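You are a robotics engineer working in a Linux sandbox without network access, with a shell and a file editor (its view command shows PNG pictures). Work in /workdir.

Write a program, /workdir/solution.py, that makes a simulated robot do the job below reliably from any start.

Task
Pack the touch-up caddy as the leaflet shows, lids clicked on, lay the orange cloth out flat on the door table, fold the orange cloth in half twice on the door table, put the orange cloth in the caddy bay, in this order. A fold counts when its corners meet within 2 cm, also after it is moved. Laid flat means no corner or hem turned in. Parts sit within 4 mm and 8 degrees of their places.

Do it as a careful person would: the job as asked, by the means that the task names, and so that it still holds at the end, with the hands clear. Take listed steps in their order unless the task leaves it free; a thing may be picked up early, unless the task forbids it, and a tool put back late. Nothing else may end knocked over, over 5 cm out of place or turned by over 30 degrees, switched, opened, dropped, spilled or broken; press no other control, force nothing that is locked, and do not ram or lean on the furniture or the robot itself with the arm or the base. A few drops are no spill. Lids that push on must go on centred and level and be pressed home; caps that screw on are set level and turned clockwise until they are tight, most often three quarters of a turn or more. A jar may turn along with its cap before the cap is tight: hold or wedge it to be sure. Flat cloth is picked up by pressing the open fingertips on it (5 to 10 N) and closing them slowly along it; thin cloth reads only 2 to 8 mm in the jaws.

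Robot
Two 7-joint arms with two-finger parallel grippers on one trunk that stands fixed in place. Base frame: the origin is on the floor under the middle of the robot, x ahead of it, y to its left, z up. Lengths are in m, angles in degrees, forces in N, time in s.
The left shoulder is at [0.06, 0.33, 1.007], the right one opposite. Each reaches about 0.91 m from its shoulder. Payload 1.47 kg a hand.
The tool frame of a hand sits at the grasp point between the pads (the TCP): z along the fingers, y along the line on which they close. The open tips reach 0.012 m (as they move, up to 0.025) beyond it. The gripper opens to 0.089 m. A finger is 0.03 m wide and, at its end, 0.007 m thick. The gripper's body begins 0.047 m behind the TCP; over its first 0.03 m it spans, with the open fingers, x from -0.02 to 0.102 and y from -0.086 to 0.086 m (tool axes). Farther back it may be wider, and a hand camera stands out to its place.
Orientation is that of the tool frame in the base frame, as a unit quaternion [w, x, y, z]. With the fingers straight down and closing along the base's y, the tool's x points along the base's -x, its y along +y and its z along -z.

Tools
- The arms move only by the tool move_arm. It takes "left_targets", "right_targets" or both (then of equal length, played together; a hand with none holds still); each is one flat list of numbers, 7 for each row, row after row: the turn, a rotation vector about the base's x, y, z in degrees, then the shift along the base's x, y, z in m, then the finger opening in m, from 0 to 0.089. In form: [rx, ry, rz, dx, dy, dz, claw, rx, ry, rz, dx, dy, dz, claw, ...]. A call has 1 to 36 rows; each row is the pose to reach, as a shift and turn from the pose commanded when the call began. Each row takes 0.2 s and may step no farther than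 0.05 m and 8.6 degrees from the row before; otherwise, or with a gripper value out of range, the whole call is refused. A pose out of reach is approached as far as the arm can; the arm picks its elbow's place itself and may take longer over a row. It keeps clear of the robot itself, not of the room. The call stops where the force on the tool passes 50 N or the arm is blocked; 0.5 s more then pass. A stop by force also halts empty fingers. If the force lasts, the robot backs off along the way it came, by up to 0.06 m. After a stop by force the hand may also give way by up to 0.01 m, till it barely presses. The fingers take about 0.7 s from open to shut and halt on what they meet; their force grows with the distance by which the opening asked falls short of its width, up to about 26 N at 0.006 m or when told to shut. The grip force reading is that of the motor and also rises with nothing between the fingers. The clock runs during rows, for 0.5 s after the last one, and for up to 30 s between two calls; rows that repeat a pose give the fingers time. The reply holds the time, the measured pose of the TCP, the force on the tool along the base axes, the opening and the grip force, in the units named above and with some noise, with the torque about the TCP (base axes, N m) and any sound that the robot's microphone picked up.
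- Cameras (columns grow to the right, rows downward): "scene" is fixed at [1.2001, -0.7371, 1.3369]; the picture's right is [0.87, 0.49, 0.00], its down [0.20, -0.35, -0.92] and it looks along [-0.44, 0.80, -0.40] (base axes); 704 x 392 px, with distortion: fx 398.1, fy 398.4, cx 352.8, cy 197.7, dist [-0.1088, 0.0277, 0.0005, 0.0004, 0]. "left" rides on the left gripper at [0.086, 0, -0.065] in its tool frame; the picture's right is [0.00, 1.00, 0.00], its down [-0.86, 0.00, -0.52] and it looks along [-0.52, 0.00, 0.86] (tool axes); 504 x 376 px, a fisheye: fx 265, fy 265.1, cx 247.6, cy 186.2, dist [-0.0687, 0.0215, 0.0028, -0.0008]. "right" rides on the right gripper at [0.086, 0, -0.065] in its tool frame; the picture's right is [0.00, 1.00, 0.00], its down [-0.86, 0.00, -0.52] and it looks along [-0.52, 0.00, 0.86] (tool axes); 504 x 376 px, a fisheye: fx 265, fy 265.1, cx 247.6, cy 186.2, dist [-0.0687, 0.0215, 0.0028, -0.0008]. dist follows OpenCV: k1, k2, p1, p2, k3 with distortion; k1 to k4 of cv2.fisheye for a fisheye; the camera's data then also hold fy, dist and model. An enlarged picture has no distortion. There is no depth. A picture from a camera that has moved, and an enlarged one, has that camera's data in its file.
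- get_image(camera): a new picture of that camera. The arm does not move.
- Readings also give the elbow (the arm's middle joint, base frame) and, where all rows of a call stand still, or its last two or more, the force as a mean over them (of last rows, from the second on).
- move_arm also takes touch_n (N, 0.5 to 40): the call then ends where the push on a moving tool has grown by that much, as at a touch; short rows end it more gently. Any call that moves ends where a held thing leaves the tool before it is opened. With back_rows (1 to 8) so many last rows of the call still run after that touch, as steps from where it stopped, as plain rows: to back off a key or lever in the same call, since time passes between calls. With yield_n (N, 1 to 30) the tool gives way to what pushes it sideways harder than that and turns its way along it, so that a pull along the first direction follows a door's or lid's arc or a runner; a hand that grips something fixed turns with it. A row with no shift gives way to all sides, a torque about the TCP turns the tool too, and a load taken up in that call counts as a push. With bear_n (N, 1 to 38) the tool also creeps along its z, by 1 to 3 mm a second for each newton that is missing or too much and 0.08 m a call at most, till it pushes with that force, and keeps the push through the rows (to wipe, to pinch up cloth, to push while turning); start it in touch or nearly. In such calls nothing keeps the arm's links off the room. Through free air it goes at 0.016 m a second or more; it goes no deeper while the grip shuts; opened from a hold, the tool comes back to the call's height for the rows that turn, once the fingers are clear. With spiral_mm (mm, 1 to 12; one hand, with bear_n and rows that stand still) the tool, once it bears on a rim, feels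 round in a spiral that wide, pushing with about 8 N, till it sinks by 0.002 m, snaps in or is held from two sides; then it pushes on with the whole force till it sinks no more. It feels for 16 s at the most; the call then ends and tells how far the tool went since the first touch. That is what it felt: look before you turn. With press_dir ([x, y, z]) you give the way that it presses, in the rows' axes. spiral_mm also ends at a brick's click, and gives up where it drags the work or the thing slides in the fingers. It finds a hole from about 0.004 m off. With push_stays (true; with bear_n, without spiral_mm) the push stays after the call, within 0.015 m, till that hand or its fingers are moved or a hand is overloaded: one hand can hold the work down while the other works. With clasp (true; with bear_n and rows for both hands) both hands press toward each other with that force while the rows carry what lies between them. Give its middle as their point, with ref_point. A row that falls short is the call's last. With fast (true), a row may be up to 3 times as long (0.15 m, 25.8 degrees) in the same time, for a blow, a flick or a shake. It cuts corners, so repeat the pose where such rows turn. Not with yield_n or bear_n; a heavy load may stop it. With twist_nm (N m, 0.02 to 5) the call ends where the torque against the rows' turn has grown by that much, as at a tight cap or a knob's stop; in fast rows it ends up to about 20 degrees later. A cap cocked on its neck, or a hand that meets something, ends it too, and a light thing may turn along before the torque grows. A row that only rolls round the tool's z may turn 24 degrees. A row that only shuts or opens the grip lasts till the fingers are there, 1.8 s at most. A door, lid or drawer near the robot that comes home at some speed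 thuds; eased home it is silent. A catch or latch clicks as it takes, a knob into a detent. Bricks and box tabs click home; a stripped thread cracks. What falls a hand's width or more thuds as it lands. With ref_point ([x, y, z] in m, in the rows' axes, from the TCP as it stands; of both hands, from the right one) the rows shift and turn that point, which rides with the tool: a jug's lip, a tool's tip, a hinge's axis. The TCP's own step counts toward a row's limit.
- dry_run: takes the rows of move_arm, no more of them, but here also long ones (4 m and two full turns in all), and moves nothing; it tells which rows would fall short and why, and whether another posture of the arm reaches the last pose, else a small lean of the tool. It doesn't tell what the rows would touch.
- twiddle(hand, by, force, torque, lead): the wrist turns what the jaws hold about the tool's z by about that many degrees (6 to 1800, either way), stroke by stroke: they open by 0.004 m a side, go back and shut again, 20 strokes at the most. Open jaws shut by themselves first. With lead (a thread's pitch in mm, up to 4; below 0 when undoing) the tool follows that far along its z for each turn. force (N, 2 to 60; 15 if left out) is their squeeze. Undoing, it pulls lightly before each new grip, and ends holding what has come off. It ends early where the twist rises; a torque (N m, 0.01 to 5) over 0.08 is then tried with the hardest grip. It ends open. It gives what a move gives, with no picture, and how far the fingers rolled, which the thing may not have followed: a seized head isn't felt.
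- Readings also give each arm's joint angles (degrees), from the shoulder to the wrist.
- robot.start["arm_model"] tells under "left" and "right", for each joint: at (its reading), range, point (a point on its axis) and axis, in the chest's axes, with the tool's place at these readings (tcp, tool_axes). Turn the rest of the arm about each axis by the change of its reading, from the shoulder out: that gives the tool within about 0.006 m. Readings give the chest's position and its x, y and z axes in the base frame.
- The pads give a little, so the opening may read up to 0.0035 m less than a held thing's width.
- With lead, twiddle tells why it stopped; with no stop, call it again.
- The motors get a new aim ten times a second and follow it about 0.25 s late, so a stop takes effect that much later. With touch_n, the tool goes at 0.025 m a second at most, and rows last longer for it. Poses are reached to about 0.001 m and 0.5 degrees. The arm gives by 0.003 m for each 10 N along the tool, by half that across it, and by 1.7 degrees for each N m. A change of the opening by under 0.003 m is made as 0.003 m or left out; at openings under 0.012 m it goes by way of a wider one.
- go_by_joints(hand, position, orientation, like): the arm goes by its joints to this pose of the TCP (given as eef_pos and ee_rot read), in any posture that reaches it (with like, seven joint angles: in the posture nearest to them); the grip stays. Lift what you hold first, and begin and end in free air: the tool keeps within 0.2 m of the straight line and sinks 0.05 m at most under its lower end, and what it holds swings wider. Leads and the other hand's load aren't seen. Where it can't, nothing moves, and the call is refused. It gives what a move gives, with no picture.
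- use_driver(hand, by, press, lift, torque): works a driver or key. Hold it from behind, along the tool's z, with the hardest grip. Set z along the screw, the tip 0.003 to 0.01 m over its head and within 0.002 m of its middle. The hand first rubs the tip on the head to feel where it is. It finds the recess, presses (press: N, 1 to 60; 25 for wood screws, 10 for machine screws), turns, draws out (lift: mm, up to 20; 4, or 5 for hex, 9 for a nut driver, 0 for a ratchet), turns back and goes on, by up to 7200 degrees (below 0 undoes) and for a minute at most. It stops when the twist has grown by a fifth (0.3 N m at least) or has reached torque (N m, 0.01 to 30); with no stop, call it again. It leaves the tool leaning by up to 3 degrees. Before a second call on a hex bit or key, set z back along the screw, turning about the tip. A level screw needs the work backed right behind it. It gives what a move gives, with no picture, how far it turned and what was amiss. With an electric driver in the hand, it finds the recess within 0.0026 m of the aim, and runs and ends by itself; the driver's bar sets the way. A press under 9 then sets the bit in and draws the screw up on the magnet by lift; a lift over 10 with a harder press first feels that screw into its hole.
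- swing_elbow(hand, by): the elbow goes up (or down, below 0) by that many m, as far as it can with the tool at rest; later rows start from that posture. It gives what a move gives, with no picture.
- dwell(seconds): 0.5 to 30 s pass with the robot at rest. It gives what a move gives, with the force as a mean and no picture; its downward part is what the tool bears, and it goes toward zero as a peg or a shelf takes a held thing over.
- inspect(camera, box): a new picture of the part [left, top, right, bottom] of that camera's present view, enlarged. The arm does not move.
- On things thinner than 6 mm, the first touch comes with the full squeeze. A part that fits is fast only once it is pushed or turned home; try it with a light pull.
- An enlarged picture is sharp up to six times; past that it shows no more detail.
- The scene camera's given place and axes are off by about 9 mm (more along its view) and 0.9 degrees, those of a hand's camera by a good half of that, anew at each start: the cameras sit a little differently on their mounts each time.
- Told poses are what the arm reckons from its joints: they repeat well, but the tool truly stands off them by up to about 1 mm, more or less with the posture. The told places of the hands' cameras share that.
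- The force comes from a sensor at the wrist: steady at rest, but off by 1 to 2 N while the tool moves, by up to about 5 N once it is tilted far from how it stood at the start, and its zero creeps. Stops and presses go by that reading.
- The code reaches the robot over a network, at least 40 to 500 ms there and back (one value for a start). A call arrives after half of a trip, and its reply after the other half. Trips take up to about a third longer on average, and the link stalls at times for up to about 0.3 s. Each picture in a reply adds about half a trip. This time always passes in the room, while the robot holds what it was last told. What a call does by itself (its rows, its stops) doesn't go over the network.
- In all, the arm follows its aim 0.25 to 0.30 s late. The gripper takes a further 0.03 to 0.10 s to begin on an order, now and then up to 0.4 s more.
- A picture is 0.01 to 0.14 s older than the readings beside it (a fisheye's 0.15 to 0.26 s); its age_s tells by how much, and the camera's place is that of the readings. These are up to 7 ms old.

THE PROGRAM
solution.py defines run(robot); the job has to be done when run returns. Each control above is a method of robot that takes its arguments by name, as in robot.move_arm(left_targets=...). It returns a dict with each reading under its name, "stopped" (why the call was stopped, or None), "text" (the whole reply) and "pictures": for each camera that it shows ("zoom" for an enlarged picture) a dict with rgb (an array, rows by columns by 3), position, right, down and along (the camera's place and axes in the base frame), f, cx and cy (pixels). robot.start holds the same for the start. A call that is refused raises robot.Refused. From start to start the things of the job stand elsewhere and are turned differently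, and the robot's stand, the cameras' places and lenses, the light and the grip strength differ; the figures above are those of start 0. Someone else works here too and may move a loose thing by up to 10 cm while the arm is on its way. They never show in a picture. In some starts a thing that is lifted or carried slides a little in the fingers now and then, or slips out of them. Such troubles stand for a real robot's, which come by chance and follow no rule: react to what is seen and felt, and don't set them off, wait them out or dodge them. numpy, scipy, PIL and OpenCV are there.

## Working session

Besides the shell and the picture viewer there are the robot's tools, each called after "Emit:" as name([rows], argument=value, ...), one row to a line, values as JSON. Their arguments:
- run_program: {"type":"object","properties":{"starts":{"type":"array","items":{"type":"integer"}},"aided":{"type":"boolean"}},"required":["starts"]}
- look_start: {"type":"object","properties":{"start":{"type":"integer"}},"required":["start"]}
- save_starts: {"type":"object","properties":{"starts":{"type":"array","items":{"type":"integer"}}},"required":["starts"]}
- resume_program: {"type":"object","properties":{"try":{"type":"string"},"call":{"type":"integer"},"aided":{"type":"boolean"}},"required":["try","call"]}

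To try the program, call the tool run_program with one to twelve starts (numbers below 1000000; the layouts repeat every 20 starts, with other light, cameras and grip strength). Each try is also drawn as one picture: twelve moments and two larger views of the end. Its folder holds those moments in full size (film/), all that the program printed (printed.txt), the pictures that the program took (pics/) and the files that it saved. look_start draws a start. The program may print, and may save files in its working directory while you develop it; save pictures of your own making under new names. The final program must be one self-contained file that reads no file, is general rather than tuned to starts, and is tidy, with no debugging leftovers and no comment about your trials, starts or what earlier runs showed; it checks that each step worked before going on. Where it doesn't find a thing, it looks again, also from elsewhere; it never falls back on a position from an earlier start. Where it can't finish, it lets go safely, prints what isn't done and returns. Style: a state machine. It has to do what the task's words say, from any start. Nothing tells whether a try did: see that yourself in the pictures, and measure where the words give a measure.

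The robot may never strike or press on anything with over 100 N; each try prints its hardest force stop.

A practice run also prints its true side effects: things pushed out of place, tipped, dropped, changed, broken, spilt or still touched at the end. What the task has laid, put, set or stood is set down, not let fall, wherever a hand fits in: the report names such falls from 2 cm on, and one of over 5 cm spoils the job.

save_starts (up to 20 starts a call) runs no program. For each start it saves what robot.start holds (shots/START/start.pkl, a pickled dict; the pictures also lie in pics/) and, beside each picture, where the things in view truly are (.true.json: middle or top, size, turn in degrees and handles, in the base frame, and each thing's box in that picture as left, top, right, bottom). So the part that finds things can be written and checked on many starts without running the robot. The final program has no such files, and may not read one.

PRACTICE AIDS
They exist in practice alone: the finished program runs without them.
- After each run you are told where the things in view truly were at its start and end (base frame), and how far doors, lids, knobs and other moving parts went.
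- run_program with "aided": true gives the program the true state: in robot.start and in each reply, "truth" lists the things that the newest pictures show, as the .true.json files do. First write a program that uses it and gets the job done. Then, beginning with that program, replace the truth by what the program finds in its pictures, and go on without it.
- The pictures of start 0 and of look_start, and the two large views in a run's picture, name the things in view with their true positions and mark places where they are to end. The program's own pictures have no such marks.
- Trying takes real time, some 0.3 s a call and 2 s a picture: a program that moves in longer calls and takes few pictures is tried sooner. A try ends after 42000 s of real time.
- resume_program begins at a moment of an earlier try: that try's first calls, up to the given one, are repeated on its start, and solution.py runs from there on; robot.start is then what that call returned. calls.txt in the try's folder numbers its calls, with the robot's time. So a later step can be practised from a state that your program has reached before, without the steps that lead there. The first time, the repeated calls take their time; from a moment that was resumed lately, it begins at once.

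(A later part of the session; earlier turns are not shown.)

```bash
cd /workdir; ls; wc -l src/*.py; cat mk.sh; cat dev/p.py; cat dev/x13.py
```

```text
__pycache__
dev
mk.sh
pics
runs
shots
solution.py
src
src_023
src_028
src_030
src_031
src_032
start0
tmp
   218 src/a_motion.py
   150 src/b_vis.py
   278 src/c_parts.py
   226 src/c_strays.py
    48 src/d_stand.py
   174 src/e_cloth.py
   373 src/f_pack.py
   489 src/g_fold.py
    57 src/h_job.py
    60 src/z_dbg.py
  2073 total
#!/bin/bash
# mk.sh [experiment files]: dev build;  mk.sh final: without debug lines
cd /workdir
if [ "$1" = final ]; then cat src/[a-h]_*.py | grep -v '#dbg' > solution.py; else cat src/[a-h]_*.py src/z_dbg.py "$@" > solution.py; fi
python -m py_compile solution.py
DROPS = [0.0, 0.4, 0.4]; SHUFFLE = False; PACK_CAP = 65; CAP = 150
import traceback, time
class Dropped(Exception): pass
RNG = None; DROPPED = Counter()
def dbg_carry(s, route):
    if DBG['state'] != 'seat_part' or DROPPED[id(s.seat)] or RNG.random() > DBG['drops'] * (s.seat.kind is not STICK): return route
    DROPPED[id(s.seat)] += 1; n = len(route); k = int(n * RNG.uniform(0.15, 1) ** 0.6); wide = s.span + 0.005
    dbg('   DROP at row', k, 'of', n)
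    s.rig.go(s.arm, *route[:k], *[(*g, wide) for g in (route + route[-1:] * 2)[k:k + 2]], step=0.025); raise Dropped
def run(robot):
    global RNG
    t0 = time.time(); job = Job(robot); state = dbg_begin(job, job.get_ready); P, F = job.packing, job.folding; errors = 0; real = None; first = True
    RNG = np.random.default_rng(int(robot.start['pictures']['left']['rgb'].astype(int).sum())); DBG['drops'] = RNG.choice(DROPS); dbg('drops', DBG['drops'])
    while state:
        try:
            dbg_state(job, state); name = state.__name__; minutes = (time.time() - t0) / 60
            if SHUFFLE and name == 'choose_part':
                if first: first = False; pick = RNG.integers(4); P.seats.sort(key=lambda s: s.kind is not (STICK, JAR, JAR, MARKER)[pick])
                done = [s for s in P.seats if s.kind is JAR and s.filled]
                for s in P.seats:
                    if s.kind is LID and not s.filled: s.tries = (s.tries % 9) if any(d.spot[1] == s.spot[1] for d in done) else 9
                if done: P.seats.sort(key=lambda s: not (s.kind is LID and s.tries < 9))
            if name == 'note_place': dbg('PACKED', job.undone()[:-3], round(minutes))
            if minutes > PACK_CAP and name in ('take_part', 'choose_part'):
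                dbg('PACK CAP'); state = job.standing.note_place if CAP > PACK_CAP else None; continue
            if name in ('lay_anew', 'lay_from_both_hands') and minutes > CAP: break
            if name == 'stow' and not all(s.filled for s in P.seats): real, job.rack = job.rack, np.array([0.68, F.y + 0.16, 0.0])
            if name in ('look_at_cloth', 'bring_back') and real is not None:
                job.rack = real
                if name == 'bring_back': break
            state = state()
        except Dropped:
            P.release(); state = P.survey_parts
        except Exception as e:
            dbg('ERROR', traceback.format_exc()[-700:]); errors += 1
            if errors > 4: break
            if state.__self__ is P:
                if job.wood is None: break
                P.opening = P.opening or 0.05; job.rig.go(job.rig.left, (None, None, min(job.rig.left.width + 0.012, WIDE)), (job.rig.left.p + 0.04 * UP, None))
                state = P.survey_parts if errors < 3 and not isinstance(e, Trouble) else job.standing.note_place if CAP > PACK_CAP else None
            elif isinstance(e, Trouble): break
            else: state = F.look_at_cloth
    dbg('UNDONE', job.undone(), job.rig.reply['time_s'], round((time.time() - t0) / 60))
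```

```bash
cd /workdir; cat src/a_motion.py src/b_vis.py src/d_stand.py
```

```text
"""Packs the touch-up caddy, lays the orange cloth out, folds it twice and puts it into the caddy's bay.

The job is a state machine: every state is a method that does one step, checks it and returns the next state.
The left hand's camera does all the looking. The leaflet's stand is slid aside for the work with both hands and put back.
Lengths are in metres, angles in degrees.
"""
from collections import Counter
from dataclasses import dataclass
from itertools import islice, permutations, product

import cv2
import numpy as np
from scipy.ndimage import gaussian_filter1d, maximum_filter1d
from scipy.optimize import least_squares
from scipy.spatial.transform import Rotation as Rot

TABLE, TABLE_NEAR, TABLE_FAR = 0.88, 0.37, 1.03
UP = np.array([0.0, 0.0, 1.0])
WIDE = 0.089
HALF_FINGER, FINGERTIP = 0.014, 0.007   # half a finger's width; the thickness of its end
WRIST_MIDDLE = 35
CAMERA_PLACE = np.array([0.086, 0.0, -0.065])
CAMERA_AXES = np.array([[0.0, 1.0, 0.0], [-0.857, 0.0, -0.515], [-0.515, 0.0, 0.857]]).T


class Trouble(Exception):
    """The job cannot go on."""


# ---------------------------------------------------------------- geometry

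def at(xy, z):
    xy = np.asarray(xy, float)[..., :2]
    return np.concatenate([xy, np.broadcast_to(z, xy.shape[:-1])[..., None]], -1)


def along(angle):
    return np.stack([np.cos(np.radians(angle)), np.sin(np.radians(angle))], -1)


def turned(xy, angle):
    return np.asarray(xy, float) @ np.array([along(angle), along(angle + 90)])


def length(v):
    return np.linalg.norm(v, axis=-1)


def unit(v):
    return np.asarray(v, float) / np.maximum(length(v), 1e-9)[..., None]


def cross(a, b):
    return a[..., 0] * b[..., 1] - a[..., 1] * b[..., 0]


def heading(v):
    return float(np.degrees(np.arctan2(v[1], v[0])))


def wrap(angle, period=360.0):
    return (angle + period / 2) % period - period / 2


def placed(pose, xy):
    """Points of a thing's own frame in the base frame; its pose is (x, y, yaw)."""
    return pose[:2] + turned(np.asarray(xy)[..., :2], pose[2])


def own(pose, xy):
    """Points of the base frame in a thing's own frame."""
    return turned(np.asarray(xy)[..., :2] - pose[:2], -pose[2])


# ---------------------------------------------------------------- arms

def tool(yaw, tilt=0.0):
    """Orientation with the camera's side toward `yaw` and the fingers tilted that way from straight down."""
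    return Rot.from_euler('ZY', [yaw, -tilt], degrees=True).as_matrix() @ np.diag([1.0, -1.0, -1.0])


def angles(R):
    """Yaw and tilt of the left hand; the yaw runs through the range that its wrist has at the caddy."""
    yaw = wrap(heading(R[:, 1]) + 90 - WRIST_MIDDLE) + WRIST_MIDDLE
    return np.array([yaw, heading((-R[2, 2], R[:2, 2] @ along(yaw)))])


def tip_length(opening):
    return 0.025 - 2.2 * (opening - 0.012) ** 2


def tip_pose(xy, z, yaw, tilt, opening):
    """Pose that has the fingertips over a spot with their lowest edge at z."""
    R = tool(yaw, tilt)
    return at(xy, z + HALF_FINGER * abs(R[2, 0])) - tip_length(opening) * R[:, 2], R


def clearance(p, R, opening, cloud):
    """Least distance from the hand to the points; below zero where it would hit them."""
    x, y, z = ((cloud - p) @ R).T
    behind = tip_length(opening) - z
    fingers = np.max([abs(x) - 0.015, abs(y) - opening / 2 - 0.0075 - 0.5 * np.clip(behind, 0, 0.055), -behind], 0)
    body = np.max([abs(x - 0.04) - 0.065, abs(y) - 0.086, z + 0.047], 0)
    wrist = np.max([abs(x) - 0.05, abs(y) - 0.086, z + 0.075], 0)
    joint = np.max([abs(x + 0.035) - 0.085, abs(y) - 0.065, z + 0.21], 0)
    return np.min([fingers, body, wrist, joint])


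def rows_between(first, last, step, turn_step):
    """Evenly spaced rows that lead from one row to another; a row holds (position, orientation, opening) for each arm."""
    legs = [(np.subtract(q, p), Rot.from_matrix(S @ R.T).as_rotvec(degrees=True), wide - claw) for (p, R, claw), (q, S, wide) in zip(first, last)]
    count = int(np.ceil(max(max(length(shift) / step, length(turn) / turn_step, 1) for shift, turn, _ in legs)))
    return [[(p + s * shift, Rot.from_rotvec(s * turn, degrees=True).as_matrix() @ R, claw + s * widening)
             for (p, R, claw), (shift, turn, widening) in zip(first, legs)] for s in np.arange(1, count + 1) / count]


def leaning(lean):
    """The turn that makes upright fingers point by so many degrees along x and y."""
    return Rot.from_rotvec([lean[1], -lean[0], 0], degrees=True).as_matrix()


def carrying(xy, height, yaw, lean=(0.0, 0.0)):
    """Pose with the shut fingertips that high over the table."""
    R = leaning(lean) @ tool(yaw)
    return at(xy, TABLE + height) - tip_length(0) * R[:, 2], R


def one_finger(xy, height, R, claw, side):
    """Pose that has the inner edge of one fingertip, the one on that side, that high over a spot of the table."""
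    return at(xy, TABLE + height) - tip_length(claw) * R[:, 2] - np.sign(R[:2, 1] @ side) * claw / 2 * R[:, 1], R, claw


class Arm:
    """One arm's latest readings, and its reach."""

    def __init__(self, side):
        self.side = side
        self.shoulder = np.array([0.06, 0.33 if side == 'left' else -0.33, 1.007])
        self.claw = WIDE
        self.p = self.R = self.width = self.force = self.joints = None

    def read(self, reply):
        w, x, y, z = reply[self.side + '_ee_rot']
        self.p, self.R = np.array(reply[self.side + '_eef_pos']), Rot.from_quat([x, y, z, w]).as_matrix()
        self.width, self.force = reply[self.side + '_width'], np.array(reply[self.side + '_contact_force'])
        self.joints = reply[self.side + '_joint angles']

    def reaches(self, p, R, stretch=0.63):
        to_wrist = p - 0.247 * R[:, 2] - self.shoulder
        ahead = to_wrist @ R[:, 2]
        return np.hypot(ahead, np.sqrt(to_wrist @ to_wrist - ahead ** 2) - 0.076) < stretch

    def least_tilt(self, xy, z, yaw):
        """The least tilt with which the fingertips reach a spot; 90 if there is none."""
        return next((tilt for tilt in np.arange(0, 60, 2.0) if self.reaches(*tip_pose(xy, z, yaw, tilt, 0.03))), 90.0)

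    def within_reach(self, p, R, claw):
        """The pose itself, or with the least outward lean about the fingertips that lets the arm reach it."""
        tips = p + tip_length(claw) * R[:, 2]
        for lean in range(70):
            leant = leaning(lean * unit(tips[:2] - self.shoulder[:2])) @ R
            if self.reaches(tips - tip_length(claw) * leant[:, 2], leant, 0.642):
                return tips - tip_length(claw) * leant[:, 2], leant, claw
        return p, R, claw


class Rig:
    """Moves the arms through poses of the base frame."""

    def __init__(self, robot):
        self.robot = robot
        self.arms = self.left, self.right = Arm('left'), Arm('right')
        self.reply = None
        self.read(robot.start)

    def read(self, reply):
        self.reply = reply
        for arm in self.arms:
            arm.read(reply)
        return reply['stopped']

    def move(self, plans, step=0.045, still=0, **options):
        """Each arm of `plans` passes its equally many goals (position, orientation[, opening]), where None keeps a value. Returns why it stopped, if so."""
        aim = [(arm.p, arm.R, arm.claw) for arm in plans]
        track = [aim]
        for goals in zip(*plans.values()):
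            last, aim = aim, [[old if new is None else new for old, new in zip(pose, (*goal, None))] for pose, goal in zip(aim, goals)]
            for row in rows_between(last, aim, step, 8):
                track += rows_between(track[-1], [arm.within_reach(*pose) for arm, pose in zip(plans, row)], 0.048, 8.4)
        track = track[1:] + track[-1:] * still
        for first in range(0, len(track), 36):
            part, rows = dict(zip(plans, zip(*track[first:first + 36]))), {}
            for arm, poses in part.items():
                arm.claw = poses[-1][2]
                rows[arm.side + '_targets'] = [float(v) for p, R, claw in poses for v in (
                    *Rot.from_matrix(R @ arm.R.T).as_rotvec(degrees=True), *(p - arm.p), np.clip(claw, 0, WIDE))]
            stopped = self.read(self.robot.move_arm(**rows, **options))
            dbg_move(self, part, options)  #dbg
            if stopped:
                return stopped
            if 'bear_n' not in options and any(length(arm.p - poses[-1][0]) > 0.012 for arm, poses in part.items()):
                return 'fell short'
        return None

    def go(self, arm, *goals, **options):
        return self.move({arm: goals}, **options)

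    def swing(self, arm, p, R, like):
        x, y, z, w = Rot.from_matrix(R).as_quat()
        return self.read(self.robot.go_by_joints(hand=arm.side, position=[float(v) for v in p], orientation=[w, x, y, z], like=like))

    def raise_elbow(self, arm):
        """With the hand in free air, brings an elbow that has wandered to one side back on top."""
        base, shoulder, roll, elbow, _, wrist, hand = arm.joints
        if abs(roll) > 22:
            dbg('  elbow', arm.side, arm.joints)  #dbg
            self.swing(arm, arm.p, arm.R, [base + roll, shoulder, 0, elbow, 0, wrist, hand])
            dbg('  ->', arm.joints)  #dbg


# ---------------------------------------------------------------- pictures

class View:
    """An enlarged (undistorted) picture of a hand camera, corrected for how the camera sits on its mount."""

    def __init__(self, picture, mount):
        axes = Rot.from_matrix(np.stack([picture['right'], picture['down'], picture['along']], 1)).as_matrix()
        self.picture = picture
        self.position = picture['position'] + axes @ mount[:3]
        self.axes = axes @ Rot.from_rotvec(mount[3:]).as_matrix()
        self.middle = np.array([picture['cx'], picture['cy']])

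    def pixels(self, points):
        d = (points - self.position) @ self.axes
        return self.middle + self.picture['f'] * d[..., :2] / np.maximum(d[..., 2:], 1e-3)

    def points(self, pixels, z):
        rays = at((pixels - self.middle) / self.picture['f'], 1.0) @ self.axes.T
        return (self.position + rays * ((z - self.position[2]) / rays[..., 2])[..., None])[..., :2]

    def colours(self, points):
        """Colours at a two-dimensional array of points; black outside the picture."""
        return cv2.remap(self.picture['rgb'].astype(np.float32), self.pixels(points).astype(np.float32), None, cv2.INTER_LINEAR)


class Map:
    """A view redrawn on a level plane: rows run along -x, columns along -y."""

    def __init__(self, view, centre, half, z=TABLE, cell=0.001):
        self.cell, self.origin = cell, np.asarray(centre[:2]) + half
        rows, columns = np.indices(np.round(2 * np.broadcast_to(half, 2) / cell).astype(int))
        self.grid = self.xy(np.dstack([columns, rows]))
        self.rgb = view.colours(at(self.grid, z))
        self.seen = cv2.erode((self.rgb.max(2) > 0).astype(np.uint8), np.ones((7, 7), np.uint8)) > 0

    def xy(self, cells):
        return self.origin - np.asarray(cells, float)[..., ::-1] * self.cell

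    def cells(self, xy):
        return ((self.origin - np.asarray(xy)[..., :2]) / self.cell)[..., ::-1]


def tints(rgb):
    """Log ratios red/green and green/blue, and log brightness."""
    red, green, blue = np.moveaxis(np.log(rgb + 4), -1, 0)
    return np.stack([red - green, green - blue, green], -1)


class Eye:
    """The left hand's camera."""

    def __init__(self, rig):
        self.rig, self.arm, self.mount = rig, rig.left, np.zeros(6)

    def pose(self, position, yaw=0.0, tilt=31.0):
        R = tool(yaw, tilt)
        return np.asarray(position) - R @ CAMERA_PLACE, R

    def look(self, centre, half, z=TABLE):
        """Enlarges the part of the picture that shows this patch."""
        patch = at(np.asarray(centre[:2]) + np.array([(a, b) for a in (-1, 0, 1) for b in (-1, 0, 1)]) * half, z)
        d = ((patch - self.arm.p) @ self.arm.R - CAMERA_PLACE) @ CAMERA_AXES
        lens = self.rig.robot.start['pictures']['left']
        size = np.array(lens['rgb'].shape[1::-1])
        angle = np.arccos(unit(d)[:, 2:])
        pixels = [lens['cx'], lens['cy']] + lens['f'] * unit(d[:, :2]) * angle * (1 + lens['dist'][0] * angle ** 2)
        low, high = np.clip(pixels.min(0) - 6, 0, size - 40), np.clip(pixels.max(0) + 6, 40, size)
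        reply = self.rig.robot.inspect(camera='left', box=[int(v) for v in (*low, *high)])
        self.truth = reply.get('truth')  #dbg
        return View(reply['pictures']['zoom'], self.mount)


# ---------------------------------------------------------------- the caddy

RACK_TOP, BAY_FLOOR = 0.904, 0.885
PITCH = 0.07
SLOT_X, STRIP_X, MARKER_Y = 0.045, 0.0295, 0.035
BAY_MIDDLE, BAY_HALF = np.array([-0.1245, 0.0]), np.array([0.0995, 0.11])


def circle(centre, radius, count):
    normals = along(np.arange(count) * 360 / count + 5)
    return np.hstack([centre + radius * normals, normals])


def rectangle(centre, half):
    rows = []
    for axis in (0, 1):
        normal, side = np.eye(2)[axis], np.eye(2)[1 - axis] * half
        for sign in (-1, 1):
            rows += [[*(centre + sign * normal * half + s * side), *(sign * normal)] for s in np.linspace(-0.7, 0.7, 2 + int(half[1 - axis] / 0.004))]
    return np.array(rows)


COLUMNS = -PITCH, 0.0, PITCH
RACK_RIMS = np.vstack([circle([0, y], 0.01825, 32) for y in COLUMNS] + [circle([0, MARKER_Y], 0.0076, 16)]
                      + [rectangle([SLOT_X, y], [0.008, 0.025]) for y in COLUMNS]
                      + [rectangle([STRIP_X, y], [0.0045, 0.025]) for y in COLUMNS])


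def spot_rack(view, centre, half):
    """Rough pose of the rack, by its pattern of dark holes, or None."""
    plan = Map(view, centre, half, RACK_TOP, 0.002)
    light = cv2.GaussianBlur(tints(plan.rgb)[..., 2], (0, 0), 1)
    offsets = -0.002 * np.moveaxis(np.indices((141, 141)) - 70, 0, -1)
    best = 0.6, None
    for yaw in range(-45, 46, 3):
        x, y = np.moveaxis(turned(offsets, -yaw), -1, 0)
        dark = (np.hypot(x, wrap(y, PITCH)) < 0.018) | (np.hypot(x, y - MARKER_Y) < 0.008)
        area = (abs(x) < 0.023) & (abs(y) < 0.104)
        pattern = np.where(area, dark[area].mean() - dark, 0).astype(np.float32)
        weights = area.astype(np.float32) / area.sum()
        spread = cv2.filter2D(light ** 2, -1, weights) - cv2.filter2D(light, -1, weights) ** 2
        match = cv2.filter2D(light, -1, pattern / area.sum()) / np.sqrt(np.maximum(spread, 0.01)) / pattern[area].std()
        if match.max() > best[0]:
            best = match.max(), np.array([*plan.grid.reshape(-1, 2)[match.argmax()], yaw])
    return best[1]


def find_edges(view, rims, pose, z, reach):
    """Pixels of the strongest edges across the rims (rows of point and normal), and which of them were found."""
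    steps = np.arange(-reach, reach, 0.0001)
    points = at(placed(pose, rims[:, None, :2] + steps[:, None] * rims[:, None, 2:]), z)
    colours = view.colours(points)
    strength = length(gaussian_filter1d(colours, 3, axis=1, order=1))
    best = strength.argmax(1)
    found = (best > 0) & (best < len(steps) - 1) & (strength.max(1) > 0.6) & (colours.max(2).min(1) > 0)
    return view.pixels(points[np.arange(len(best)), best]), found


def fit_rims(pictures, mount, rims, pose, z, reaches, free_mount=False):
    """Fits the pose of rims at height z, and on request the camera's mount, to the pictures. Also gives the share of the rims that agree."""
    spread = np.repeat([0.004, 0.008], 3)

    def views(guess):
        return [View(picture, guess[3:] * spread if free_mount else mount) for picture in pictures]

    def misses(guess):
        gaps = [((turned(view.points(pixels, z) - guess[:2], -guess[2]) - rims[:, :2]) * rims[:, 2:]).sum(1)[found]
                for view, (pixels, found) in zip(views(guess), edges)]
        return np.concatenate([*gaps, 0.0003 * guess[3:], [1e-5 * (guess[2] - pose[2])]]) / 0.0003

    fitted = np.r_[pose, mount / spread] if free_mount else np.array(pose, float)
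    for reach in reaches:
        edges = [find_edges(view, rims, fitted[:3], z, reach) for view in views(fitted)]
        fitted = least_squares(misses, fitted, loss='cauchy', f_scale=reach / 0.001, x_scale='jac', max_nfev=40).x
    agreeing = (abs(misses(fitted)) < 2.5).sum() / len(rims) / len(pictures)
    return fitted[:3], fitted[3:] * spread if free_mount else mount, agreeing


# ---------------------------------------------------------------- the leaflet's stand

# In the stand's own frame x runs away from the robot; the board leans toward the robot, over the base plate.
STAND_HALF = np.array([0.0965, 0.21])
BOARD = np.array([(0.0965, -0.21, TABLE + 0.003), (0.0965, 0.21, TABLE + 0.003), (-0.048, 0.21, TABLE + 0.265), (-0.048, -0.21, TABLE + 0.265)])
PLATE = np.array([(0.0, 0.21, TABLE), (-0.0965, 0.21, TABLE), (-0.0965, -0.21, TABLE), (0.0, -0.21, TABLE)])
GUSSET = np.array([-0.058, -0.126])


def spot_stand(view, wood, corners, centre, half):
    """Pose of the stand, by the white edges that run through these of its corners, or None."""
    tint = tints(cv2.GaussianBlur(view.picture['rgb'].astype(np.float32), (0, 0), 0.7)) - wood
    white = np.clip(-(tint[..., 0] + tint[..., 1]) / 0.3, 0, 1) * (tint[..., 2] > -0.7) * (tint[..., 0] > -0.4)
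    white = np.pad(white, 1)
    edges = list(zip(corners, corners[1:]))
    spots = np.vstack([a + np.linspace(0.08, 0.92, 10)[:, None] * (b - a) for a, b in edges])
    inward = np.repeat([unit(corners.mean(0) - (a + b) / 2) for a, b in edges], 10, 0)
    pose, yaws, score = np.array([*centre, 0.0]), np.arange(-24, 25, 4.0), 0.0
    for cell, reach in ((0.01, 0.012), (0.002, 0.004)):
        places = pose[:2] + np.array(list(product(*(np.arange(-h, h, cell) for h in half))))
        scores = []
        for yaw in yaws:
            inside, outside = [np.clip(view.pixels(at(places[:, None] + turned(rim[:, :2], yaw), rim[:, 2])) + 1.5, 0, np.array(white.shape[::-1]) - 1).astype(int)
                               for rim in (spots + reach * inward, spots - reach * inward)]
            scores.append((white[inside[..., 1], inside[..., 0]] - white[outside[..., 1], outside[..., 0]]).mean(1))
        turn, place = np.unravel_index(np.argmax(scores), np.shape(scores))
        pose, score = np.array([*places[place], yaws[turn]]), max(score, np.max(scores))
        half, yaws = (0.02, 0.02), pose[2] + np.arange(-4, 4.1, 0.5)
    spot_stand.score = score  #dbg
    return pose if score > 0.45 else None


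def stand_cloud(pose):
    """Points of the stand's board, base plate and gussets."""
    rise, side = np.mgrid[0:1:28j, -1:1:31j].reshape(2, -1, 1)
    board = BOARD[0] + rise * (BOARD[3] - BOARD[0]) + (side + 1) * (0, STAND_HALF[1], 0)
    plate = at(np.hstack([2 * rise - 1, side]) * STAND_HALF, TABLE + 0.004)
    gussets = np.hstack([-0.085 + 0.065 * rise, np.sign(side + 0.01) * GUSSET[1], TABLE + 0.21 * rise])
    points = np.vstack([board, plate, gussets])
    return at(placed(pose, points), points[:, 2])


def gusset_hold(pose, back=0.0):
    """Pose of the right hand at the gusset on its side, or that far back from it."""
    R = tool(pose[2], 60)
    return at(placed(pose, GUSSET), TABLE + 0.06) - back * R[:, 2], R
```

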